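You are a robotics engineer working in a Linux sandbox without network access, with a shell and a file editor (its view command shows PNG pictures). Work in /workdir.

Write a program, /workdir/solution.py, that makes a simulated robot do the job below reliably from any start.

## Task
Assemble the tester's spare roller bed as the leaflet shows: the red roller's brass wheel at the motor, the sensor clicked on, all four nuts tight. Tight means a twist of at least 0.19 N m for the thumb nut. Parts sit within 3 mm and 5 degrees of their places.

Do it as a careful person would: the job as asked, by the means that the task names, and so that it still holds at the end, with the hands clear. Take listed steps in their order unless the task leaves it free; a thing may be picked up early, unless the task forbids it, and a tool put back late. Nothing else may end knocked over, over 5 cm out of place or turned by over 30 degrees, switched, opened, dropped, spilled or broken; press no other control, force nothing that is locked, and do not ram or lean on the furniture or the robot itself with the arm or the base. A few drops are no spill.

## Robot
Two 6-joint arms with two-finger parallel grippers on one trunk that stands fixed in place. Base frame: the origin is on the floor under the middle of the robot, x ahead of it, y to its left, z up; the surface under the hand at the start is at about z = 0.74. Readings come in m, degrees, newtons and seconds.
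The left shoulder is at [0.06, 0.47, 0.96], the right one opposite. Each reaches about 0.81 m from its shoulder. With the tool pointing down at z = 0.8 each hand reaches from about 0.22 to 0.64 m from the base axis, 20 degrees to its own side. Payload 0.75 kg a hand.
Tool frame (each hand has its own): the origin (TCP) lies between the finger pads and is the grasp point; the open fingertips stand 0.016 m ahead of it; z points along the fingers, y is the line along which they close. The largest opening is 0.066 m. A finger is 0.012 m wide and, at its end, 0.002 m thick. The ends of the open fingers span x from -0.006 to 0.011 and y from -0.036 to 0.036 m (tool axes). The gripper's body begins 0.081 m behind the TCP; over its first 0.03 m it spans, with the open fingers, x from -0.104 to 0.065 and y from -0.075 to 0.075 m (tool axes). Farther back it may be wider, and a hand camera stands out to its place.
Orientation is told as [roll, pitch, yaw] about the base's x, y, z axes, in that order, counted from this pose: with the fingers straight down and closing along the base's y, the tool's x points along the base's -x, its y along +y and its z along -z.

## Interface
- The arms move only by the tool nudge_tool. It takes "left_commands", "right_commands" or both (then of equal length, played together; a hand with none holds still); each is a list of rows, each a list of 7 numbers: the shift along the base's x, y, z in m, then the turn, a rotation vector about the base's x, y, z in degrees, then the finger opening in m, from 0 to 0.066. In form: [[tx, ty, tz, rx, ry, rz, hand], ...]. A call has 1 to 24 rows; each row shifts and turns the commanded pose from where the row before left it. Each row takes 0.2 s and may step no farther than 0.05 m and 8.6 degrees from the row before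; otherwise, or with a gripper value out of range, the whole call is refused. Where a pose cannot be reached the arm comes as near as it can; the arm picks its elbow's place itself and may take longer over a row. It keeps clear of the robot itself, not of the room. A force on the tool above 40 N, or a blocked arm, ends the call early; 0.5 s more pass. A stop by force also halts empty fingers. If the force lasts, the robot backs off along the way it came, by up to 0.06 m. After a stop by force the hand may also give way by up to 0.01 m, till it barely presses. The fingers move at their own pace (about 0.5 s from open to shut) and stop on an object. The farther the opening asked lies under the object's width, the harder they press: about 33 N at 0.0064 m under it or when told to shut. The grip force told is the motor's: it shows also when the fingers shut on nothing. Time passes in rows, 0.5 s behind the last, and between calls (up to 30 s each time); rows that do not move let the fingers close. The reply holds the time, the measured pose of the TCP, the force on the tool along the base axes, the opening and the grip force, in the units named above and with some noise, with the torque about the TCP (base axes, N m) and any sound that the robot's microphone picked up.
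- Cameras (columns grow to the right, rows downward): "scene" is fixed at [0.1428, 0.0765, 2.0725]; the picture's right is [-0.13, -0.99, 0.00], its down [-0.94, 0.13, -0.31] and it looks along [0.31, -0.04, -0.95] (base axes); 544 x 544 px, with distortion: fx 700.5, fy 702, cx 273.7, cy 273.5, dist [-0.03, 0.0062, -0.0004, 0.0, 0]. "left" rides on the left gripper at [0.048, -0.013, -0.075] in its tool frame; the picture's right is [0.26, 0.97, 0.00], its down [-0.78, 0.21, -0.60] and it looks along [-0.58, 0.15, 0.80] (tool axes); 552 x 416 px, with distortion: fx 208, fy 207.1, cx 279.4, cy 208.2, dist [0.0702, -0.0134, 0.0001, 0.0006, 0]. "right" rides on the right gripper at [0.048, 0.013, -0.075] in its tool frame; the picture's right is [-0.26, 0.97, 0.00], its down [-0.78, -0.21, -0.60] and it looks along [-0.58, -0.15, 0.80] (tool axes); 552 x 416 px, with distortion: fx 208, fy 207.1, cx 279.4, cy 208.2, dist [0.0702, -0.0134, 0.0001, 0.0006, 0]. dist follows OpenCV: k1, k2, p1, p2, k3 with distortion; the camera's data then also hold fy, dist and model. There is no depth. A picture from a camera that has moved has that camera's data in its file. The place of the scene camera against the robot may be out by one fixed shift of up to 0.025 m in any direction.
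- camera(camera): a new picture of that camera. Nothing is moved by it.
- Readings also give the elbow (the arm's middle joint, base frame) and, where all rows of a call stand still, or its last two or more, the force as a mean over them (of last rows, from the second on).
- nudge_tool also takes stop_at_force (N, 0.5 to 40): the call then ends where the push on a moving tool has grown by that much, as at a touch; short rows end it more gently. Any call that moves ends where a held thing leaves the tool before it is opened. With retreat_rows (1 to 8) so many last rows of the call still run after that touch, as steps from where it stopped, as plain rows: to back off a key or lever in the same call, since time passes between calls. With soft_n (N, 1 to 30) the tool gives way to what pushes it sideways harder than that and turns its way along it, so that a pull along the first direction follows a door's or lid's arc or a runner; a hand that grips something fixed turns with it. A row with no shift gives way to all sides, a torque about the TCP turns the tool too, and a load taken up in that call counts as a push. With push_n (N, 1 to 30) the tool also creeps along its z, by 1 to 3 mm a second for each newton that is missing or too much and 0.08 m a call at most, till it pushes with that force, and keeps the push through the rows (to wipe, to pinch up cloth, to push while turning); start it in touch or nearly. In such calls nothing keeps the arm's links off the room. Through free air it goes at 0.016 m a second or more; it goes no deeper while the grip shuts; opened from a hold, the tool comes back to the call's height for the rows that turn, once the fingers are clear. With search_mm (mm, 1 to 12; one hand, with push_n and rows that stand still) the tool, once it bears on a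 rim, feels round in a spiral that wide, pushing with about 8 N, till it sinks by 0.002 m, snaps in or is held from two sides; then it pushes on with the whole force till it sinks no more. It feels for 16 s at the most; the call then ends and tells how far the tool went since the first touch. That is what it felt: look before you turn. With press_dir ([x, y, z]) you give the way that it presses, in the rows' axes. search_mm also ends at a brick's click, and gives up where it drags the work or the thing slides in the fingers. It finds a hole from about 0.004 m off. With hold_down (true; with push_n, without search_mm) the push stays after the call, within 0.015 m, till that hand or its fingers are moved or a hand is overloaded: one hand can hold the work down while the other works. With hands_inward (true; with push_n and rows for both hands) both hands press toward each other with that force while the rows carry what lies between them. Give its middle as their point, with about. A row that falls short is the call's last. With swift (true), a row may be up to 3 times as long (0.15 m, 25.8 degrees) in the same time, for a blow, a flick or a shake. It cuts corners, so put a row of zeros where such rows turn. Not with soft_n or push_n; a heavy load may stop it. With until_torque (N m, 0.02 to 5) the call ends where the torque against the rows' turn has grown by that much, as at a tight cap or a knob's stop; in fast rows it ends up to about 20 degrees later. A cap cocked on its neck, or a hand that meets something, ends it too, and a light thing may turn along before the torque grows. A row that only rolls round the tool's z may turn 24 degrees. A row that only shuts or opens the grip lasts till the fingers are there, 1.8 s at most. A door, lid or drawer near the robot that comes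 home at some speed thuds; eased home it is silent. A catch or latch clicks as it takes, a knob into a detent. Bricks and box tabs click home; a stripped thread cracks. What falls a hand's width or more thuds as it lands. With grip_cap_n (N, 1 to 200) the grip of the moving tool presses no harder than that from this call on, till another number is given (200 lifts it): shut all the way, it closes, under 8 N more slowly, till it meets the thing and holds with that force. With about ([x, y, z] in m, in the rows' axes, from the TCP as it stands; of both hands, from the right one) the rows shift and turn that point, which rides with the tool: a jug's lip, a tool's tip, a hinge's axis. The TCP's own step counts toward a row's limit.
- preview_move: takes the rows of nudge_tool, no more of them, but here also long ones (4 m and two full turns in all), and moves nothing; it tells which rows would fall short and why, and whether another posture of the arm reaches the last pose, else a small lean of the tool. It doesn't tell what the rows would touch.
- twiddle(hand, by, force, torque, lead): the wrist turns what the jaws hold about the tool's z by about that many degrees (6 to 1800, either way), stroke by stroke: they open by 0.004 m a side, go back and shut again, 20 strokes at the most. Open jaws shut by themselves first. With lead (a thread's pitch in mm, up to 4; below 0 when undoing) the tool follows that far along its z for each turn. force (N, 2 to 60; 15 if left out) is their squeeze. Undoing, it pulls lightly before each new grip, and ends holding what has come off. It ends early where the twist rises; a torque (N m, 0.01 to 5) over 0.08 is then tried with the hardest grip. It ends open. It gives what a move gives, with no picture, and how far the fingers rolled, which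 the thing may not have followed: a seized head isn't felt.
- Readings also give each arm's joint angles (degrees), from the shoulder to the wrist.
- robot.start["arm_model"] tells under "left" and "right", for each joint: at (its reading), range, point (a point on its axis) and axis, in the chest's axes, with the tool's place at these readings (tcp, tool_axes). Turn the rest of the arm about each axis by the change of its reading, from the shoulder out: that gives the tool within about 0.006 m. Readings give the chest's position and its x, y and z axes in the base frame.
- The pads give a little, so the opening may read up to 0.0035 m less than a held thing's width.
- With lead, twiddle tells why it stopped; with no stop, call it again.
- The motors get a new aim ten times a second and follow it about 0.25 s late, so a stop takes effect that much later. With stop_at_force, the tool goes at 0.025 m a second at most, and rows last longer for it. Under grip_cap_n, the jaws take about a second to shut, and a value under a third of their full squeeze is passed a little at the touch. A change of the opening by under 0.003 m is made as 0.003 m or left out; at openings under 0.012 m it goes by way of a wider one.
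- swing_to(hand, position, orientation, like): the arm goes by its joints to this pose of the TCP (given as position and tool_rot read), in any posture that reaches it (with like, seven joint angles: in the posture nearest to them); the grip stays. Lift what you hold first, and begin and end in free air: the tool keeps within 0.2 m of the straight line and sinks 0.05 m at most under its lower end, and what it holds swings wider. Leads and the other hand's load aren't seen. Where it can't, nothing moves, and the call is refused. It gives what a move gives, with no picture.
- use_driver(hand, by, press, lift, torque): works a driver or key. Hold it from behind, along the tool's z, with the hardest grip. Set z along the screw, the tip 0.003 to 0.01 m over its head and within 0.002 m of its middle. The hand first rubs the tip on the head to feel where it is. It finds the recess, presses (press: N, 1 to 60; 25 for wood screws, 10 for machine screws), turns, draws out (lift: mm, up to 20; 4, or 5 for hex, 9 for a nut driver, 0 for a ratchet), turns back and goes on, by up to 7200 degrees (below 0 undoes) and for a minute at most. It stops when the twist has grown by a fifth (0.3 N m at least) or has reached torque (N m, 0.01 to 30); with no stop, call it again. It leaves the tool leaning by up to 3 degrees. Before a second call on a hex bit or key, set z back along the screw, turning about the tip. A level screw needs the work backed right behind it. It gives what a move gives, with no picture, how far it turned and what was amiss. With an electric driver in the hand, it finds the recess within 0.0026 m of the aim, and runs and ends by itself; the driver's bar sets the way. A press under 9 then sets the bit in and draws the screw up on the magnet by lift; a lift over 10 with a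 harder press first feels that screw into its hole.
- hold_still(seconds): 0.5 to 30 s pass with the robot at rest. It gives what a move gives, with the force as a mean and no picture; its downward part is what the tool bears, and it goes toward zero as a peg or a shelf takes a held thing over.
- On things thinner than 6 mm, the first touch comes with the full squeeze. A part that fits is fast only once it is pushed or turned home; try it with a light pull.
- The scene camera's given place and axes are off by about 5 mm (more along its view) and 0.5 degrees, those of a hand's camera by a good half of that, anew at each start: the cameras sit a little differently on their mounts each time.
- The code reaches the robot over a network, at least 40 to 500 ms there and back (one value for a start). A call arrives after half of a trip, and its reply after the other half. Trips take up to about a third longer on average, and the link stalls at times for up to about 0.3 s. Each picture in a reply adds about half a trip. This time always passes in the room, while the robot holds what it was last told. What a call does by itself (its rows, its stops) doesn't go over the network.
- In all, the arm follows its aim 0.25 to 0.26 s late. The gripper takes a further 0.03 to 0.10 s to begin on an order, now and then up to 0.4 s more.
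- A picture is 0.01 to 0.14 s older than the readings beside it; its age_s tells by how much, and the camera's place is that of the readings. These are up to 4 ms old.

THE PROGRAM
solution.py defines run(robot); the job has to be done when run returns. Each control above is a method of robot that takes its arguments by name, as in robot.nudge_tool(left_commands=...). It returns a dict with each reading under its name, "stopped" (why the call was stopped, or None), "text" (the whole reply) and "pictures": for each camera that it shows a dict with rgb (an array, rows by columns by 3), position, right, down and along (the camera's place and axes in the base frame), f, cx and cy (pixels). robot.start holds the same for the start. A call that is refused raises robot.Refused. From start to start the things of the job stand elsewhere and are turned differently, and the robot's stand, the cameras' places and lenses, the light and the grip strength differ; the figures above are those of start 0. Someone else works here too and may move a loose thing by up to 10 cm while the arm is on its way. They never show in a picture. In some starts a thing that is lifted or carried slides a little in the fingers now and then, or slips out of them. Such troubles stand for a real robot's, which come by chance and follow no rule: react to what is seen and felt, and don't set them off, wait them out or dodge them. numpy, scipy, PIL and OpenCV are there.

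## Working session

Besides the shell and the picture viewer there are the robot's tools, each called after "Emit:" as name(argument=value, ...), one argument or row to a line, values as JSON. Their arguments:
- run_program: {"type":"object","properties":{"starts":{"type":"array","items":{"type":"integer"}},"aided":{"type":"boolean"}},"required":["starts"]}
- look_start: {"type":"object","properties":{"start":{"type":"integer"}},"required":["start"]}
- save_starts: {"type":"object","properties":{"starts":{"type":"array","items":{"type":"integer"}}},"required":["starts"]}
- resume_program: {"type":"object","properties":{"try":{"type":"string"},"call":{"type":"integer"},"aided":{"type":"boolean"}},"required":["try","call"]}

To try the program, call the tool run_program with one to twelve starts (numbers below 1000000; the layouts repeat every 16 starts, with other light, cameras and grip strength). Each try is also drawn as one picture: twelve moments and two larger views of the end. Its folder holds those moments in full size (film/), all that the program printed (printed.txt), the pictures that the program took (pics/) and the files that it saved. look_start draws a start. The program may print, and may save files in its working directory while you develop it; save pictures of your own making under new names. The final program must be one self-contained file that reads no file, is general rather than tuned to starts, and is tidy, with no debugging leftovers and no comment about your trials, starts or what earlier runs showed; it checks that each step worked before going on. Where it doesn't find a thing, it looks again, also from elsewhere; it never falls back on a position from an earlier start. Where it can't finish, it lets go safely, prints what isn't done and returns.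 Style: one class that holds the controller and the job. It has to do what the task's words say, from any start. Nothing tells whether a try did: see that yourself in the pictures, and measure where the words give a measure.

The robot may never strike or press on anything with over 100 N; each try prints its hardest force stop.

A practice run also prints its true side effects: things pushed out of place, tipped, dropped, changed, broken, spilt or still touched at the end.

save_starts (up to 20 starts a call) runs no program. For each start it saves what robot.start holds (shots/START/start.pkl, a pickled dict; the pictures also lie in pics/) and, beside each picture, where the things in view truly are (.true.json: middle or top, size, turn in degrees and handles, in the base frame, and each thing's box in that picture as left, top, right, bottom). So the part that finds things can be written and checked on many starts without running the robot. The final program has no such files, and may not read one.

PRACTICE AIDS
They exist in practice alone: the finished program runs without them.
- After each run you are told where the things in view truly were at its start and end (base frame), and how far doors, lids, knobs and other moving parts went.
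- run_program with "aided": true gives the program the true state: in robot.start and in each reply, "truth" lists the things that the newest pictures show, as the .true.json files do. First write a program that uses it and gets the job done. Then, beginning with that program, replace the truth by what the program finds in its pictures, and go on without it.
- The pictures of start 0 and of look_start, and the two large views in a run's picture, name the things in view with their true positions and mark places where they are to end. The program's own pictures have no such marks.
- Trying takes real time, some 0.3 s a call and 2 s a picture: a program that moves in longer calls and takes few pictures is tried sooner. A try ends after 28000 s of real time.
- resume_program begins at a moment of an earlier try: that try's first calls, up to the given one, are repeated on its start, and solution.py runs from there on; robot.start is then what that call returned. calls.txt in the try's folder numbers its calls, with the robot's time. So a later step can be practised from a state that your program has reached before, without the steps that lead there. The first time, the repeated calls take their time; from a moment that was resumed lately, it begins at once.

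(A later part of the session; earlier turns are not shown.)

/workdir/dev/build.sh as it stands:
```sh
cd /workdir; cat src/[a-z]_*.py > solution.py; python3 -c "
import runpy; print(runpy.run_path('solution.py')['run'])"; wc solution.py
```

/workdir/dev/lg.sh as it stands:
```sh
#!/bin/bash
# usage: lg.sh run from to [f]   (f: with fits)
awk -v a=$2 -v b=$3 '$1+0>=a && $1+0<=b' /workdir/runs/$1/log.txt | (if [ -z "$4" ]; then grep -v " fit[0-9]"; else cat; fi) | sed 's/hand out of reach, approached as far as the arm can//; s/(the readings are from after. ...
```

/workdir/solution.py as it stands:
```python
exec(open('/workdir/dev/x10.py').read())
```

Emit:
run_program(
  starts=[20,22,16,17,18,19,21,23,27,28],
  aided=true,
)

```text
start 20: the program ran to its end; ended at 318 s after 153 calls; force stops 0; side effects: none; picture: runs/051_start20/film.png
truly, at the start (base frame, m): roller bed frame middle [0.573, 0.027, 0.77], turned 5.0 degrees; drive roller middle [0.568, 0.295, 0.759], turned -87.0 degrees; idle roller middle [0.556, 0.39, 0.759], turned -87.0 degrees; idle roller middle [0.558, 0.342, 0.759], turned -87.0 degrees; idle roller middle [0.562, 0.247, 0.759], turned -87.0 degrees; clamp bar middle [0.522, -0.264, 0.758], turned -89.0 degrees; clamp bar middle [0.625, -0.26, 0.756], turned -112.0 degrees; speed sensor middle [0.348, -0.315, 0.752], turned -136.0 degrees; thumb nut middle [0.465, -0.133, 0.751], turned 90.0 degrees; thumb nut middle [0.443, -0.185, 0.751], turned 90.0 degrees; thumb nut middle [0.451, -0.226, 0.751], turned 167.0 degrees; thumb nut middle [0.353, -0.232, 0.747], turned -62.0 degrees; roller tray middle [0.559, 0.317, 0.748], turned -87.0 degrees; clamp tray middle [0.51, -0.235, 0.746], turned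 -90.0 degrees; playmat middle [0.486, 0.562, 0.76], its own corners [[0.415, 0.656, 0.745], [0.433, 0.478, 0.746], [0.558, 0.467, 0.778], [0.546, 0.656, 0.745]], 29% lying open
truly, at the end (base frame, m): roller bed frame middle [0.363, 0.018, 0.77], turned 0.0 degrees; drive roller middle [0.568, 0.295, 0.759], turned -87.0 degrees; idle roller middle [0.556, 0.39, 0.759], turned -87.0 degrees; idle roller middle [0.558, 0.342, 0.759], turned -87.0 degrees; idle roller middle [0.562, 0.247, 0.759], turned -87.0 degrees; clamp bar middle [0.522, -0.264, 0.758], turned -89.0 degrees; clamp bar middle [0.625, -0.26, 0.756], turned -112.0 degrees; speed sensor middle [0.363, 0.0, 0.765], turned 0.0 degrees; thumb nut middle [0.465, -0.133, 0.751], turned 90.0 degrees; thumb nut middle [0.443, -0.185, 0.751], turned 90.0 degrees; thumb nut middle [0.451, -0.226, 0.751], turned 167.0 degrees; thumb nut middle [0.353, -0.232, 0.747], turned -62.0 degrees; playmat middle [0.486, 0.562, 0.76], its own corners [[0.415, 0.656, 0.745], [0.433, 0.478, 0.746], [0.558, 0.467, 0.778], [0.546, 0.656, 0.745]], 29% lying open; mat tray middle [0.485, 0.565, 0.757], turned -90.0 degrees; roller tray middle [0.559, 0.317, 0.748], turned -87.0 degrees; clamp tray middle [0.51, -0.235, 0.746], turned -90.0 degrees
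The roller bed is assembled.

start 22: the program ran to its end; ended at 285 s after 118 calls; force stops 0; side effects: none; picture: runs/051_start22/film.png
truly, at the start (base frame, m): roller bed frame middle [0.552, 0.052, 0.77], turned -81.0 degrees; drive roller middle [0.478, 0.309, 0.759], turned -89.0 degrees; idle roller middle [0.469, 0.405, 0.759], turned -89.0 degrees; idle roller middle [0.47, 0.357, 0.759], turned -89.0 degrees; idle roller middle [0.472, 0.261, 0.759], turned -89.0 degrees; clamp bar middle [0.53, -0.235, 0.758], turned -90.0 degrees; clamp bar middle [0.58, -0.235, 0.758], turned -90.0 degrees; speed sensor middle [0.331, -0.299, 0.752], turned 178.0 degrees; thumb nut middle [0.465, -0.133, 0.751], turned 90.0 degrees; thumb nut middle [0.443, -0.185, 0.751], turned 90.0 degrees; thumb nut middle [0.391, -0.215, 0.747], turned 129.0 degrees; thumb nut middle [0.443, -0.289, 0.751], turned 90.0 degrees; roller tray middle [0.47, 0.332, 0.748], turned -89.0 degrees; clamp tray middle [0.51, -0.235, 0.746], turned -90.0 degrees
truly, at the end (base frame, m): roller bed frame middle [0.346, 0.027, 0.77], turned -90.0 degrees; drive roller middle [0.478, 0.309, 0.759], turned -89.0 degrees; idle roller middle [0.469, 0.405, 0.759], turned -89.0 degrees; idle roller middle [0.47, 0.357, 0.759], turned -89.0 degrees; idle roller middle [0.472, 0.261, 0.759], turned -89.0 degrees; clamp bar middle [0.53, -0.235, 0.758], turned -90.0 degrees; clamp bar middle [0.58, -0.235, 0.758], turned -90.0 degrees; speed sensor middle [0.328, 0.027, 0.765], turned 90.0 degrees; thumb nut middle [0.465, -0.133, 0.751], turned 90.0 degrees; thumb nut middle [0.443, -0.185, 0.751], turned 90.0 degrees; thumb nut middle [0.391, -0.215, 0.747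], turned 129.0 degrees; thumb nut middle [0.443, -0.289, 0.751], turned 90.0 degrees; playmat middle [0.486, 0.562, 0.76], its own corners [[0.415, 0.656, 0.745], [0.433, 0.478, 0.746], [0.558, 0.467, 0.778], [0.546, 0.656, 0.745]], 29% lying open; mat tray middle [0.485, 0.565, 0.757], turned -90.0 degrees; roller tray middle [0.47, 0.332, 0.748], turned -89.0 degrees; clamp tray middle [0.51, -0.235, 0.746], turned -90.0 degrees
The roller bed is assembled.

start 16: the program ran to its end; ended at 389 s after 157 calls; force stops 0; side effects: none; picture: runs/051_start16/film.png
truly, at the start (base frame, m): roller bed frame middle [0.536, 0.031, 0.77], turned -90.0 degrees; drive roller middle [0.612, 0.284, 0.759], turned -83.0 degrees; idle roller middle [0.593, 0.378, 0.759], turned -83.0 degrees; idle roller middle [0.599, 0.331, 0.759], turned -83.0 degrees; idle roller middle [0.61, 0.235, 0.759], turned -83.0 degrees; clamp bar middle [0.58, -0.235, 0.758], turned -90.0 degrees; clamp bar middle [0.661, -0.219, 0.758], turned 108.0 degrees; speed sensor middle [0.479, -0.35, 0.756], turned -95.0 degrees; thumb nut middle [0.515, -0.133, 0.751], turned 90.0 degrees; thumb nut middle [0.493, -0.185, 0.751], turned 90.0 degrees; thumb nut middle [0.436, -0.257, 0.747], turned -140.0 degrees; thumb nut middle [0.493, -0.289, 0.751], turned 90.0 degrees; roller tray middle [0.602, 0.306, 0.748], turned -83.0 degrees
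truly, at the end (base frame, m): roller bed frame middle [0.342, 0.023, 0.77], turned -90.0 degrees; drive roller middle [0.612, 0.284, 0.759], turned -83.0 degrees; idle roller middle [0.593, 0.378, 0.759], turned -83.0 degrees; idle roller middle [0.599, 0.331, 0.759], turned -83.0 degrees; idle roller middle [0.61, 0.235, 0.759], turned -83.0 degrees; clamp bar middle [0.58, -0.235, 0.758], turned -90.0 degrees; clamp bar middle [0.661, -0.219, 0.758], turned 108.0 degrees; speed sensor middle [0.324, 0.023, 0.765], turned -90.0 degrees; thumb nut middle [0.515, -0.133, 0.751], turned 90.0 degrees; thumb nut middle [0.493, -0.185, 0.751], turned 90.0 degrees; thumb nut middle [0.436, -0.257, 0.747], turned -140.0 degrees; thumb nut middle [0.493, -0.289, 0.751], turned 90.0 degrees; playmat middle [0.536, 0.562, 0.76], its own corners [[0.465, 0.656, 0.745], [0.483, 0.478, 0.746], [0.608, 0.467, 0.778], [0.596, 0.656, 0.745]], 29% lying open; mat tray middle [0.535, 0.565, 0.757], turned -90.0 degrees; roller tray middle [0.602, 0.306, 0.748], turned -83.0 degrees; clamp tray middle [0.56, -0.235, 0.746], turned -90.0 degrees
The roller bed is assembled.

start 17: the program ran to its end; ended at 290 s after 127 calls; force stops 0; side effects: none; picture: runs/051_start17/film.png
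truly, at the start (base frame, m): roller bed frame middle [0.515, -0.01, 0.77], turned -171.0 degrees; drive roller middle [0.529, 0.25, 0.759], turned -77.0 degrees; idle roller middle [0.5, 0.342, 0.759], turned -77.0 degrees; idle roller middle [0.511, 0.295, 0.759], turned -77.0 degrees; idle roller middle [0.533, 0.202, 0.759], turned -77.0 degrees; clamp bar middle [0.53, -0.285, 0.758], turned -90.0 degrees; clamp bar middle [0.58, -0.285, 0.758], turned -90.0 degrees; speed sensor middle [0.455, -0.385, 0.756], turned -90.0 degrees; thumb nut middle [0.465, -0.183, 0.751], turned 90.0 degrees; thumb nut middle [0.443, -0.235, 0.751], turned 90.0 degrees; thumb nut middle [0.465, -0.287, 0.751], turned 90.0 degrees; thumb nut middle [0.392, -0.339, 0.747], turned 19.0 degrees; roller tray middle [0.517, 0.271, 0.748], turned -77.0 degrees; clamp tray middle [0.51, -0.285, 0.746], turned -90.0 degrees
truly, at the end (base frame, m): roller bed frame middle [0.359, -0.022, 0.77], turned 180.0 degrees; drive roller middle [0.529, 0.25, 0.759], turned -77.0 degrees; idle roller middle [0.5, 0.342, 0.759], turned -77.0 degrees; idle roller middle [0.511, 0.295, 0.759], turned -77.0 degrees; idle roller middle [0.533, 0.202, 0.759], turned -77.0 degrees; clamp bar middle [0.53, -0.285, 0.758], turned -90.0 degrees; clamp bar middle [0.58, -0.285, 0.758], turned -90.0 degrees; speed sensor middle [0.359, -0.004, 0.765], turned 0.0 degrees; thumb nut middle [0.465, -0.183, 0.751], turned 90.0 degrees; thumb nut middle [0.443, -0.235, 0.751], turned 90.0 degrees; thumb nut middle [0.465, -0.287, 0.751], turned 90.0 degrees; thumb nut middle [0.392, -0.339, 0.747], turned 19.0 degrees; playmat middle [0.486, 0.512, 0.76], its own corners [[0.415, 0.606, 0.745], [0.433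, 0.428, 0.746], [0.558, 0.417, 0.778], [0.546, 0.606, 0.745]], 29% lying open; mat tray middle [0.485, 0.515, 0.757], turned -90.0 degrees; red plug middle [0.295, 0.732, 0.746], turned 0.0 degrees; roller tray middle [0.517, 0.271, 0.748], turned -77.0 degrees
The roller bed is assembled.

start 18: the program ran to its end; ended at 687 s after 261 calls; force stops 1, the hardest at 40 N; side effects: none; picture: runs/051_start18/film.png
truly, at the start (base frame, m): roller bed frame middle [0.43, 0.048, 0.77], turned -103.0 degrees; drive roller middle [0.549, 0.302, 0.759], turned -82.0 degrees; idle roller middle [0.528, 0.396, 0.759], turned -82.0 degrees; idle roller middle [0.535, 0.349, 0.759], turned -82.0 degrees; idle roller middle [0.548, 0.254, 0.759], turned -82.0 degrees; clamp bar middle [0.53, -0.235, 0.758], turned -90.0 degrees; clamp bar middle [0.58, -0.235, 0.758], turned -90.0 degrees; speed sensor middle [0.455, -0.335, 0.756], turned -90.0 degrees; thumb nut middle [0.465, -0.133, 0.751], turned 90.0 degrees; thumb nut middle [0.443, -0.185, 0.751], turned 90.0 degrees; thumb nut middle [0.467, -0.268, 0.751], turned 48.0 degrees; thumb nut middle [0.303, -0.337, 0.747], turned -54.0 degrees; roller tray middle [0.538, 0.324, 0.748], turned -82.0 degrees; clamp tray middle [0.51, -0.235, 0.746], turned -90.0 degrees
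truly, at the end (base frame, m): roller bed frame middle [0.346, 0.021, 0.77], turned -89.0 degrees; drive roller middle [0.549, 0.302, 0.759], turned -82.0 degrees; idle roller middle [0.528, 0.396, 0.759], turned -82.0 degrees; idle roller middle [0.535, 0.349, 0.759], turned -82.0 degrees; idle roller middle [0.548, 0.254, 0.759], turned -82.0 degrees; clamp bar middle [0.53, -0.235, 0.758], turned -90.0 degrees; clamp bar middle [0.58, -0.235, 0.758], turned -90.0 degrees; speed sensor middle [0.222, -0.132, 0.75], turned 93.0 degrees; thumb nut middle [0.465, -0.133, 0.751], turned 90.0 degrees; thumb nut middle [0.443, -0.185, 0.751], turned 90.0 degrees; thumb nut middle [0.467, -0.268, 0.751], turned 48.0 degrees; thumb nut middle [0.303, -0.337, 0.747], turned -54.0 degrees; playmat middle [0.486, 0.562, 0.76], its own corners [[0.415, 0.656, 0.745], [0.433, 0.478, 0.746], [0.558, 0.467, 0.778], [0.546, 0.656, 0.745]], 29% lying open; mat tray middle [0.485, 0.565, 0.757], turned -90.0 degrees; roller tray middle [0.538, 0.324, 0.748], turned -82.0 degrees; red plug middle [0.295, 0.782, 0.746], turned 0.0 degrees
Stopped: the sensor isn't where it was seen. Not done: sensor

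start 19: the program ran to its end; ended at 387 s after 205 calls; force stops 0; side effects: none; picture: runs/051_start19/film.png
truly, at the start (base frame, m): roller bed frame middle [0.502, 0.001, 0.77], turned -78.0 degrees; drive roller middle [0.564, 0.253, 0.759], turned -96.0 degrees; idle roller middle [0.567, 0.349, 0.759], turned -96.0 degrees; idle roller middle [0.562, 0.301, 0.759], turned -96.0 degrees; idle roller middle [0.551, 0.206, 0.759], turned -96.0 degrees; clamp bar middle [0.58, -0.285, 0.758], turned -90.0 degrees; clamp bar middle [0.659, -0.161, 0.758], turned -98.0 degrees; speed sensor middle [0.505, -0.385, 0.756], turned -90.0 degrees; thumb nut middle [0.515, -0.183, 0.751], turned 90.0 degrees; thumb nut middle [0.493, -0.235, 0.751], turned 90.0 degrees; thumb nut middle [0.335, -0.295, 0.747], turned -155.0 degrees; thumb nut middle [0.437, -0.326, 0.747], turned 3.0 degrees; clamp tray middle [0.56, -0.285, 0.746], turned -90.0 degrees; roller tray middle [0.559, 0.276, 0.748], turned -96.0 degrees
truly, at the end (base frame, m): roller bed frame middle [0.354, -0.004, 0.77], turned -90.0 degrees; drive roller middle [0.564, 0.253, 0.759], turned -96.0 degrees; idle roller middle [0.567, 0.349, 0.759], turned -96.0 degrees; idle roller middle [0.562, 0.301, 0.759], turned -96.0 degrees; idle roller middle [0.551, 0.206, 0.759], turned -96.0 degrees; clamp bar middle [0.58, -0.285, 0.758], turned -90.0 degrees; clamp bar middle [0.659, -0.161, 0.758], turned -98.0 degrees; speed sensor middle [0.336, -0.004, 0.765], turned 89.0 degrees; thumb nut middle [0.515, -0.183, 0.751], turned 90.0 degrees; thumb nut middle [0.493, -0.235, 0.751], turned 90.0 degrees; thumb nut middle [0.335, -0.295, 0.747], turned -155.0 degrees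; thumb nut middle [0.437, -0.326, 0.747], turned 3.0 degrees; playmat middle [0.536, 0.512, 0.76], its own corners [[0.465, 0.606, 0.745], [0.482, 0.429, 0.746], [0.608, 0.417, 0.778], [0.596, 0.606, 0.745]], 29% lying open; mat tray middle [0.535, 0.515, 0.757], turned -90.0 degrees; clamp tray middle [0.56, -0.285, 0.746], turned -90.0 degrees; roller tray middle [0.559, 0.276, 0.748], turned -96.0 degrees
The roller bed is assembled.

start 21: the program ran to its end; ended at 194 s after 101 calls; force stops 0; side effects: none; picture: runs/051_start21/film.png
truly, at the start (base frame, m): roller bed frame middle [0.417, 0.027, 0.77], turned 178.0 degrees; drive roller middle [0.554, 0.238, 0.759], turned -89.0 degrees; idle roller middle [0.545, 0.334, 0.759], turned -89.0 degrees; idle roller middle [0.546, 0.286, 0.759], turned -89.0 degrees; idle roller middle [0.547, 0.19, 0.759], turned -89.0 degrees; clamp bar middle [0.524, -0.264, 0.758], turned 97.0 degrees; clamp bar middle [0.58, -0.285, 0.758], turned -90.0 degrees; speed sensor middle [0.455, -0.385, 0.756], turned -90.0 degrees; thumb nut middle [0.465, -0.183, 0.751], turned 90.0 degrees; thumb nut middle [0.443, -0.235, 0.751], turned 90.0 degrees; thumb nut middle [0.448, -0.332, 0.751], turned -92.0 degrees; thumb nut middle [0.363, -0.344, 0.747], turned -167.0 degrees; clamp tray middle [0.51, -0.285, 0.746], turned -90.0 degrees; roller tray middle [0.546, 0.261, 0.748], turned -89.0 degrees; roller bed leaflet middle [0.794, -0.107, 0.873], turned -89.0 degrees
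truly, at the end (base frame, m): roller bed frame middle [0.36, -0.004, 0.77], turned -176.0 degrees; drive roller middle [0.554, 0.238, 0.759], turned -89.0 degrees; idle roller middle [0.545, 0.334, 0.759], turned -89.0 degrees; idle roller middle [0.546, 0.286, 0.759], turned -89.0 degrees; idle roller middle [0.547, 0.19, 0.759], turned -89.0 degrees; clamp bar middle [0.524, -0.264, 0.758], turned 97.0 degrees; clamp bar middle [0.58, -0.285, 0.758], turned -90.0 degrees; speed sensor middle [0.359, 0.015, 0.765], turned 4.0 degrees; thumb nut middle [0.465, -0.183, 0.751], turned 90.0 degrees; thumb nut middle [0.443, -0.235, 0.751], turned 90.0 degrees; thumb nut middle [0.448, -0.332, 0.751], turned -92.0 degrees; thumb nut middle [0.363, -0.344, 0.747], turned -167.0 degrees; playmat middle [0.486, 0.512, 0.76], its own corners [[0.415, 0.606, 0.745], [0.433, 0.428, 0.746], [0.558, 0.417, 0.778], [0.546, 0.606, 0.745]], 29% lying open; mat tray middle [0.485, 0.515, 0.757], turned -90.0 degrees; clamp tray middle [0.51, -0.285, 0.746], turned -90.0 degrees; roller tray middle [0.546, 0.261, 0.748], turned -89.0 degrees
The roller bed is assembled.

start 23: the program ran to its end; ended at 519 s after 232 calls; force stops 0; side effects: none; picture: runs/051_start23/film.png
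truly, at the start (base frame, m): roller bed frame middle [0.591, 0.05, 0.77], turned -102.0 degrees; drive roller middle [0.559, 0.309, 0.759], turned -90.0 degrees; idle roller middle [0.551, 0.405, 0.759], turned -90.0 degrees; idle roller middle [0.551, 0.357, 0.759], turned -90.0 degrees; idle roller middle [0.552, 0.261, 0.759], turned -90.0 degrees; clamp bar middle [0.58, -0.235, 0.758], turned -90.0 degrees; clamp bar middle [0.642, -0.3, 0.758], turned -99.0 degrees; speed sensor middle [0.505, -0.335, 0.756], turned -90.0 degrees; thumb nut middle [0.515, -0.133, 0.751], turned 90.0 degrees; thumb nut middle [0.493, -0.185, 0.751], turned 90.0 degrees; thumb nut middle [0.372, -0.249, 0.747], turned 130.0 degrees; thumb nut middle [0.31, -0.261, 0.747], turned 9.0 degrees; clamp tray middle [0.56, -0.235, 0.746], turned -90.0 degrees; roller tray middle [0.551, 0.332, 0.748], turned -90.0 degrees
truly, at the end (base frame, m): roller bed frame middle [0.346, 0.024, 0.77], turned -90.0 degrees; drive roller middle [0.559, 0.309, 0.759], turned -90.0 degrees; idle roller middle [0.551, 0.405, 0.759], turned -90.0 degrees; idle roller middle [0.551, 0.357, 0.759], turned -90.0 degrees; idle roller middle [0.552, 0.261, 0.759], turned -90.0 degrees; clamp bar middle [0.58, -0.235, 0.758], turned -90.0 degrees; clamp bar middle [0.642, -0.3, 0.758], turned -99.0 degrees; speed sensor middle [0.327, 0.024, 0.765], turned -90.0 degrees; thumb nut middle [0.515, -0.133, 0.751], turned 90.0 degrees; thumb nut middle [0.493, -0.185, 0.751], turned 90.0 degrees; thumb nut middle [0.372, -0.249, 0.747], turned 130.0 degrees; thumb nut middle [0.31, -0.261, 0.747], turned 9.0 degrees; playmat middle [0.536, 0.562, 0.76], its own corners [[0.465, 0.656, 0.745], [0.483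, 0.478, 0.746], [0.608, 0.467, 0.778], [0.596, 0.656, 0.745]], 29% lying open; mat tray middle [0.535, 0.565, 0.757], turned -90.0 degrees; roller tray middle [0.551, 0.332, 0.748], turned -90.0 degrees; clamp tray middle [0.56, -0.235, 0.746], turned -90.0 degrees
The roller bed is assembled.

start 27: the program ran to its end; ended at 255 s after 138 calls; force stops 0; side effects: none; picture: runs/051_start27/film.png
truly, at the start (base frame, m): roller bed frame middle [0.5, 0.011, 0.77], turned -91.0 degrees; drive roller middle [0.502, 0.25, 0.759], turned -82.0 degrees; idle roller middle [0.482, 0.344, 0.759], turned -82.0 degrees; idle roller middle [0.488, 0.296, 0.759], turned -82.0 degrees; idle roller middle [0.501, 0.201, 0.759], turned -82.0 degrees; clamp bar middle [0.519, -0.244, 0.758], turned -85.0 degrees; clamp bar middle [0.58, -0.285, 0.758], turned -90.0 degrees; speed sensor middle [0.433, -0.389, 0.756], turned -76.0 degrees; thumb nut middle [0.465, -0.183, 0.751], turned 90.0 degrees; thumb nut middle [0.443, -0.235, 0.751], turned 90.0 degrees; thumb nut middle [0.316, -0.271, 0.747], turned 150.0 degrees; thumb nut middle [0.341, -0.337, 0.747], turned 58.0 degrees; roller tray middle [0.492, 0.271, 0.748], turned -82.0 degrees
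truly, at the end (base frame, m): roller bed frame middle [0.347, 0.0, 0.77], turned -90.0 degrees; drive roller middle [0.502, 0.25, 0.759], turned -82.0 degrees; idle roller middle [0.482, 0.344, 0.759], turned -82.0 degrees; idle roller middle [0.488, 0.296, 0.759], turned -82.0 degrees; idle roller middle [0.501, 0.201, 0.759], turned -82.0 degrees; clamp bar middle [0.519, -0.244, 0.758], turned -85.0 degrees; clamp bar middle [0.58, -0.285, 0.758], turned -90.0 degrees; speed sensor middle [0.328, 0.0, 0.765], turned -90.0 degrees; thumb nut middle [0.465, -0.183, 0.751], turned 90.0 degrees; thumb nut middle [0.443, -0.235, 0.751], turned 90.0 degrees; thumb nut middle [0.316, -0.271, 0.747], turned 150.0 degrees; thumb nut middle [0.341, -0.337, 0.747], turned 58.0 degrees; playmat middle [0.486, 0.512, 0.76], its own corners [[0.415, 0.606, 0.745], [0.433, 0.428, 0.746], [0.558, 0.417, 0.778], [0.546, 0.606, 0.745]], 29% lying open; mat tray middle [0.485, 0.515, 0.757], turned -90.0 degrees; roller tray middle [0.492, 0.271, 0.748], turned -82.0 degrees; clamp tray middle [0.51, -0.285, 0.746], turned -90.0 degrees
The roller bed is assembled.

start 28: the program ran to its end; ended at 240 s after 119 calls; force stops 0; side effects: none; picture: runs/051_start28/film.png
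truly, at the start (base frame, m): roller bed frame middle [0.537, 0.038, 0.77], turned 10.0 degrees; drive roller middle [0.561, 0.272, 0.759], turned -93.0 degrees; idle roller middle [0.559, 0.368, 0.759], turned -93.0 degrees; idle roller middle [0.556, 0.321, 0.759], turned -93.0 degrees; idle roller middle [0.551, 0.225, 0.759], turned -93.0 degrees; clamp bar middle [0.517, -0.296, 0.758], turned -75.0 degrees; clamp bar middle [0.633, -0.231, 0.746], turned 87.0 degrees; speed sensor middle [0.307, -0.311, 0.752], turned 171.0 degrees; thumb nut middle [0.465, -0.133, 0.751], turned 90.0 degrees; thumb nut middle [0.443, -0.185, 0.751], turned 90.0 degrees; thumb nut middle [0.309, -0.236, 0.747], turned 48.0 degrees; thumb nut middle [0.362, -0.24, 0.747], turned 172.0 degrees; clamp tray middle [0.51, -0.235, 0.746], turned -90.0 degrees; roller tray middle [0.555, 0.296, 0.748], turned -93.0 degrees; roller bed leaflet middle [0.795, 0.124, 0.873], turned -91.0 degrees
truly, at the end (base frame, m): roller bed frame middle [0.36, 0.01, 0.77], turned -1.0 degrees; drive roller middle [0.561, 0.272, 0.759], turned -93.0 degrees; idle roller middle [0.559, 0.368, 0.759], turned -93.0 degrees; idle roller middle [0.556, 0.321, 0.759], turned -93.0 degrees; idle roller middle [0.551, 0.225, 0.759], turned -93.0 degrees; clamp bar middle [0.517, -0.296, 0.758], turned -75.0 degrees; clamp bar middle [0.633, -0.231, 0.746], turned 87.0 degrees; speed sensor middle [0.36, -0.008, 0.765], turned 179.0 degrees; thumb nut middle [0.465, -0.133, 0.751], turned 90.0 degrees; thumb nut middle [0.443, -0.185, 0.751], turned 90.0 degrees; thumb nut middle [0.309, -0.236, 0.747], turned 48.0 degrees; thumb nut middle [0.362, -0.24, 0.747], turned 172.0 degrees; playmat middle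 [0.486, 0.562, 0.76], its own corners [[0.415, 0.656, 0.745], [0.433, 0.478, 0.746], [0.558, 0.467, 0.778], [0.546, 0.656, 0.745]], 29% lying open; mat tray middle [0.485, 0.565, 0.757], turned -90.0 degrees; roller tray middle [0.555, 0.296, 0.748], turned -93.0 degrees; clamp tray middle [0.51, -0.235, 0.746], turned -90.0 degrees
The roller bed is assembled.
```

```bash
cd /workdir; sh dev/build.sh >/dev/null; for s in 18 23 19 16 20; do echo == $s; grep -v "  fit[0-9]" runs/051_start$s/log.txt | grep -i "setback\|====\|STRAY\|stop\|pick\|set_down" | cut -c1-150 | head -50; done
```

```text
== 18
0 calibrate ====
24 bring_frame_near ==== t55
48 fit_part ==== sensor [0. 0.] t109
51 pick right [ 447.55 -339.32  764.97] tilt 1 lean 1 roll -0 yaw -1
59   pick -> 0.0192 [-0.    0.23 -0.08 -0.06 -0.11 -0.26]
62 SETBACK in INJECTED DROP sensor [ 339.82 -179.97  763.02]
63 SETBACK in fit_part : dropped
69 fit_part ==== sensor [0. 0.] t149
76 pick left [ 251.03 -123.68  765.75] tilt 90 lean 36 roll -0 yaw -135
95 STOPPED stopped in row 1 (left hand): the force on the tool passed its limit at 40 N (the readings are from after the  ['fetch', 'pick', 'close_on'
95 SETBACK in pick : the sensor wasn't gripped
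102 fit_part ==== sensor [0. 0.] t218
104 SETBACK in hover : the sensor is out of reach
107 calibrate ====
129 fit_part ==== sensor [0. 0.] t279
131 SETBACK in hover : the sensor is out of reach
136 fit_part ==== sensor [0. 0.] t294
138 SETBACK in hover : the sensor is out of reach
143   note -> STRAY sensor 1.28 [ 43.88 -62.18  38.3 ]
143 fit_part ==== sensor [0. 0.] t309
149 pick right [244.41 -21.52 767.25] tilt 89 lean 23 roll -3 yaw 96
155 SETBACK in pick : the fingers don't get down to the sensor
158 calibrate ====
180   note -> STRAY sensor 1.28 [ 44.47 -61.33  38.3 ]
180 fit_part ==== sensor [0. 0.] t422
184 SETBACK in accept : the sensor isn't where it was seen
189 fit_part ==== sensor [0. 0.] t474
192 SETBACK in hover : the sensor is out of reach
198 fit_part ==== sensor [0. 0.] t503
224 SETBACK in find : no sensor was found
227 calibrate ====
249   note -> STRAY sensor 1.25 [-55.02 -61.61  38.3 ]
249 fit_part ==== sensor [0. 0.] t627
256 pick right [265.93  46.29 796.24] tilt 88 lean 34 roll 1 yaw 90
257 SETBACK in accept : the sensor isn't where it was seen
== 23
0 calibrate ====
29 bring_frame_near ==== t68
63 fit_part ==== sensor [0. 0.] t134
66 pick right [ 506.55 -334.48  764.68] tilt 1 lean 1 roll -1 yaw -1
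73   pick -> 0.0191 [-0.    1.31 -0.89  0.34  0.19  0.01]
76 SETBACK in INJECTED DROP sensor [ 460.97 -419.78  765.4 ]
77 SETBACK in fit_part : dropped
87 fit_part ==== sensor [0. 0.] t182
94 pick right [ 401.25 -415.76  755.89] tilt 90 lean 36 roll -0 yaw -50
100   pick -> 0.0191 [ 0.    1.16 -0.32  0.23 -0.01  0.03]
117 pick right [ 459.25 -419.71  734.12] tilt 179 lean 36 roll 1 yaw -90
123   pick -> 0.0191 [ 0.    0.05  1.13 -0.07  0.26 -0.22]
140 pick right [ 461.8  -453.26  748.25] tilt 90 lean 36 roll 0 yaw -121
148   pick -> 0.0191 [-0.   -0.07  1.09 -0.01 -0.12 -0.11]
164 pick right [ 462.01 -436.11  740.41] tilt 180 lean 36 roll -0 yaw 99
171   pick -> 0.0191 [ 0.    0.   -0.65  0.21  0.1  -0.3 ]
187 pick right [ 440.19 -422.39  756.22] tilt 90 lean 36 roll -0 yaw 89
195   pick -> 0.0191 [-0.   -0.03 -0.45  0.11  0.03 -0.12]
208 pick right [ 457.98 -427.19  759.1 ] tilt 0 lean 0 roll -0 yaw 84
214   pick -> 0.0193 [ 0.   -0.19 -0.5  -0.17 -0.17  0.21]
== 19
0 calibrate ====
23 bring_frame_near ==== t47
48 fit_part ==== sensor [0. 0.] t97
51 pick right [ 496.53 -385.58  767.78] tilt 1 lean 8 roll -1 yaw -1
57   pick -> 0.019 [ 0.   -0.58  0.44 -0.09 -0.13  0.12]
60 SETBACK in INJECTED DROP sensor [ 299.9  -179.52  764.14]
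61 SETBACK in fit_part : dropped
67 fit_part ==== sensor [0. 0.] t129
72 pick right [ 297.56 -158.61  750.93] tilt 90 lean 36 roll -0 yaw 17
84 SETBACK in pick : the sensor wasn't gripped
91 fit_part ==== sensor [0. 0.] t170
96 pick right [ 295.24 -159.97  754.02] tilt 90 lean 36 roll -0 yaw 18
107 SETBACK in pick : the sensor wasn't gripped
112 calibrate ====
134 fit_part ==== sensor [0. 0.] t246
139 pick right [ 306.07 -154.15  749.62] tilt 90 lean 0 roll -0 yaw 17
147   pick -> 0.0292 [ 0.38  0.   -0.33  0.2   0.06 -0.1 ]
161 pick right [ 381.03 -219.06  749.46] tilt 90 lean 24 roll 0 yaw -120
168   pick -> 0.0289 [ 0.33 -0.   -0.38  0.1   0.09  0.05]
180 pick right [ 366.76 -432.44  763.79] tilt 1 lean 1 roll -1 yaw 29
186   pick -> 0.019 [-0.    0.75 -0.25  0.1   0.22  0.01]
== 16
0 calibrate ====
23 bring_frame_near ==== t56
52 fit_part ==== sensor [0. 0.] t124
55 pick right [ 477.68 -347.65  767.88] tilt 1 lean 1 roll -1 yaw -6
61   pick -> 0.0192 [ 0.   -0.52  0.4  -0.15 -0.21  0.15]
65 SETBACK in INJECTED DROP sensor [ 458.01 -419.8   764.8 ]
66 SETBACK in fit_part : dropped
74 fit_part ==== sensor [0. 0.] t175
79 pick right [ 420.55 -458.43  768.43] tilt 89 lean 35 roll 0 yaw -75
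84 SETBACK in pick : the sensor wasn't gripped
90 fit_part ==== sensor [0. 0.] t216
95 pick right [ 417.13 -450.89  746.75] tilt 90 lean 0 roll -0 yaw 14
101   pick -> 0.0289 [-0.68  0.    0.45  0.22 -0.06 -0.14]
116 pick right [ 301.89 -156.4   746.34] tilt 90 lean 36 roll 0 yaw -88
123   pick -> 0.0293 [ 0.35  0.    0.37  0.06 -0.05 -0.01]
136 pick right [ 457.56 -429.13  759.8 ] tilt 1 lean 1 roll -1 yaw 0
142   pick -> 0.0192 [-0.    0.5   0.35 -0.1  -0.05 -0.07]
== 20
0 calibrate ====
23 bring_frame_near ==== t49
52 fit_part ==== sensor [0. 0.] t105
55 pick right [ 349.34 -317.    761.52] tilt 0 lean 0 roll -0 yaw -47
58 SETBACK in accept : the sensor isn't where it was seen
63 fit_part ==== sensor [0. 0.] t121
66 pick right [ 304.26 -283.71  761.49] tilt 0 lean 0 roll -0 yaw -42
72   pick -> 0.0194 [ 0.   -0.1   0.64  0.13 -0.1  -0.08]
76 SETBACK in INJECTED DROP sensor [ 299.72 -139.98  763.3 ]
77 SETBACK in fit_part : dropped
85 fit_part ==== sensor [0. 0.] t171
91 pick right [ 310.92 -147.56  742.06] tilt 179 lean 36 roll -1 yaw -79
97   pick -> 0.0194 [ 0.    0.72 -0.5   0.04 -0.08  0.18]
112 pick right [ 440.53 -424.51  756.06] tilt 90 lean 30 roll 0 yaw 93
118   pick -> 0.0193 [ 0.    0.21  0.81  0.    0.13 -0.13]
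130 pick right [ 384.29 -424.61  761.19] tilt 0 lean 0 roll 0 yaw -61
136   pick -> 0.0191 [ 0.   -0.64  0.31 -0.18  0.19 -0.06]
```

```bash
cd /workdir; dev/lg.sh 051_start19 69 86 f | cut -c1-170; echo; dev/lg.sh 051_start16 76 85 f | cut -c1-170; echo; dev/lg.sh 051_start18 74 96 | cut -c1-170
```

```text
69 fit25 sensor score 0.47 sup 67 [-3.1 -1.98 -1.04 0.29 -0.5 6.09]
69 fit26 sensor score 0.86 sup 114 [ 2.89 0.34 -1.13 -6.05 -0.21 -0.76]
69 fit27 sensor score 0.83 sup 116 [ 3.86 1.78 0.8 -5.95 0.14 0.79]
69 fit28 sensor score 0.60 sup 86 [-1.39 5.63 6.61 0.21 6.27 0.52]
69 fit29 sensor score 0.77 sup 103 [-4.31 -9.11 -0.67 -0.71 6.49 1.49]
69 fit30 sensor score 0.59 sup 78 [ 3.94 5.36 -6.59 -0.25 6.24 -0.5 ]
69 fit31 sensor score 0.74 sup 102 [ 6.54 -10.5 0.36 0.7 6.24 -1.52]
69 fit32 sensor score 0.52 sup 69 [-2.9 1.63 2.04 0.26 0.51 -6.07]
71 fit33 sensor score 0.50 sup 53 [-2.52 -0.89 -4.25 -0.31 -0.12 5.86]
71 fit34 sensor score 0.84 sup 79 [ 3.31 0.23 -0.69 -5.87 -0.39 -0.04]
71 fit35 sensor score 0.88 sup 96 [ 0.77 2.05 1.46 -5.81 -0.08 0.28]
71 fit36 sensor score 0.80 sup 59 [-1.57 9.57 -1.12 -0.51 5.75 0.12]
71 fit37 sensor score 0.78 sup 57 [ 5.27 -6.98 -2.44 -0.03 5.66 -0.35]
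71 fit38 sensor score 0.77 sup 72 [ 3.79 8.88 0.64 0.41 5.51 -0.09]
71 fit39 sensor score 0.75 sup 71 [-2.98 -8.84 1.99 0.11 5.73 0.35]
71 fit40 sensor score 0.55 sup 53 [-2.46 1.01 4.25 -0.3 0.15 -5.84]
72 pick right [ 297.56 -158.61 750.93] tilt 90 lean 36 roll -0 yaw 17
73 fit41 sensor score 0.76 sup 108 [ 2.82 0.29 -1.38 0.5 0.13 0.22]
73 sidestep -> 0
74 TEXT right : row 3 (row 3: the arm would meet the robot's body; short by 0.015 m and 1.0 degrees)
77 TEXT right : row 2 (row 2: the arm would meet the robot's body; short by 0.014 m and 1.0 degrees)
81 fit42 sensor score 0.74 sup 88 [ 0.1 0.92 0.74 -0.39 -0.17 0.06]
84 SETBACK in pick : the sensor wasn't gripped
84 recover t161

76 fit25 sensor score 0.40 sup 57 [ 0.91 2.19 2.37 -0.19 0.5 2.22]
76 fit26 sensor score 0.77 sup 107 [ 5.31 -3.19 -1.28 -2.04 0.25 -0.38]
76 fit27 sensor score 0.80 sup 106 [ 4.47 3.75 1.07 -2.03 -0.31 0.41]
76 fit28 sensor score 0.58 sup 77 [ 1.35 10.81 -6.06 0.15 2.42 -0.49]
76 fit29 sensor score 0.57 sup 79 [ 1.05 3.56 -1.11 0.7 1.91 0.09]
76 fit30 sensor score 0.54 sup 77 [-0.35 9.91 5.53 0.23 2.36 0.45]
76 fit31 sensor score 0.60 sup 79 [-0.72 4.76 0.89 -0.69 2.01 -0.13]
76 fit32 sensor score 0.43 sup 58 [ 0.7 -2.05 -2.3 -0.18 -0.5 -2.24]
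78 fit33 sensor score 0.45 sup 64 [-3.42 -3.49 -2.23 -0.59 -0.04 2.88]
78 fit34 sensor score 0.62 sup 82 [ 4.86 -3.01 -2.52 -2.86 -0.14 -0.39]
78 fit35 sensor score 0.61 sup 87 [ 5.43 4.18 2.06 -2.82 -0.28 0.37]
78 fit36 sensor score 0.65 sup 86 [-12.13 11.63 0.61 -0.62 2.97 0.45]
78 fit37 sensor score 0.48 sup 64 [ 1.93 -9.76 -4.91 -0.19 2.7 -0.65]
78 fit38 sensor score 0.59 sup 83 [13. 10.85 -0.86 0.6 2.87 -0.51]
78 fit39 sensor score 0.47 sup 67 [ -0.79 -11.54 4.04 0.12 2.88 0.69]
78 fit40 sensor score 0.48 sup 63 [-3.36 3.73 2.28 -0.59 0.08 -2.86]
78 fit41 sensor score 0.49 sup 69 [10.14 -3.01 -3.87 -1.13 6.27 -0.09]
78 fit42 sensor score 0.61 sup 82 [ 3.91 -3.33 9.64 0.19 -1.12 -0.89]
78 fit43 sensor score 0.60 sup 86 [ 4.48 3.23 -9.74 0.28 0.57 0.83]
78 fit44 sensor score 0.69 sup 92 [-0.11 12.61 -0.19 -0.91 0.11 2.45]
78 fit45 sensor score 0.47 sup 63 [ 1.81 -5.8 6.72 -2.96 0.02 -1.16]
78 fit46 sensor score 0.63 sup 88 [-0.08 11.65 -0.04 1.13 0.14 -2.45]
78 fit47 sensor score 0.50 sup 58 [-1.77 -9.05 -8.3 7.21 0.04 1.04]
78 fit48 sensor score 0.54 sup 71 [ 7.61 3.48 4.44 -1.15 -7.48 0.14]
79 pick right [ 420.55 -458.43 768.43] tilt 89 lean 35 roll 0 yaw -75
80 fit49 sensor score 0.62 sup 44 [11.37 2.11 4.37 -0.18 -3.47 -0.34]
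80 sidestep -> 0
82 fit50 sensor score 0.66 sup 79 [ 2.14 -1.76 3.14 0.91 1.32 -0.09]
84 SETBACK in pick : the sensor wasn't gripped
84 recover t207

76 pick left [ 251.03 -123.68 765.75] tilt 90 lean 36 roll -0 yaw -135
77 sidestep -> 0
95 STOPPED stopped in row 1 (left hand): the force on the tool passed its limit at 40 N 
95 SETBACK in pick : the sensor wasn't gripped
95 recover t205
```

```bash
cd /workdir; sh dev/build.sh; cp -r src dev/src_ctx13a; wc solution.py; awk 'length>105' solution.py; grep -n "open(\|print(\|truth\|import " solution.py; python3 -m pyflakes solution.py 2>&1 | head; sed -n 1,30p solution.py
```

```text
<function run at 0x7f4fce3399e0>
 1846 10798 87838 solution.py
 1846 10798 87838 solution.py
6:from itertools import product
7:from types import SimpleNamespace as Record
9:import cv2
10:import numpy as np
11:from scipy.spatial import ConvexHull
12:from scipy.spatial.transform import Rotation
1836:            print("The roller bed is assembled.")
1838:            print(f"Stopped: {setback}. Not done:", ", ".join(kind.name for kind, _ in LEAFLET[done:]))
1842:            print(f"The hands aren't parked: {setback}.")
python3.13: No module named pyflakes
"""Assembles the spare roller bed: sensor, four rollers, two clamp bars, four thumb nuts.

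Parts are located by fitting their edges to the pictures. The bed's frame also serves as the
calibration target for both arms and the scene camera. Poses are 4 x 4 matrices in metres.
"""
from itertools import product
from types import SimpleNamespace as Record

import cv2
import numpy as np
from scipy.spatial import ConvexHull
from scipy.spatial.transform import Rotation

MM = 0.001
TABLE = 0.74
PLATE_TOP = TABLE + 13 * MM
REACH_AHEAD = 0.2, 0.71
DOWN = np.diag([-1.0, 1.0, -1.0])
UP = np.array([0.0, 0.0, 1.0])
FINGERTIPS = np.array([0.0, 0.0, 0.016])


# Poses

def pose(p=(0, 0, 0), R=None):
    T = np.eye(4)
    T[:3, 3] = p
    if R is not None:
        T[:3, :3] = R
    return T
```

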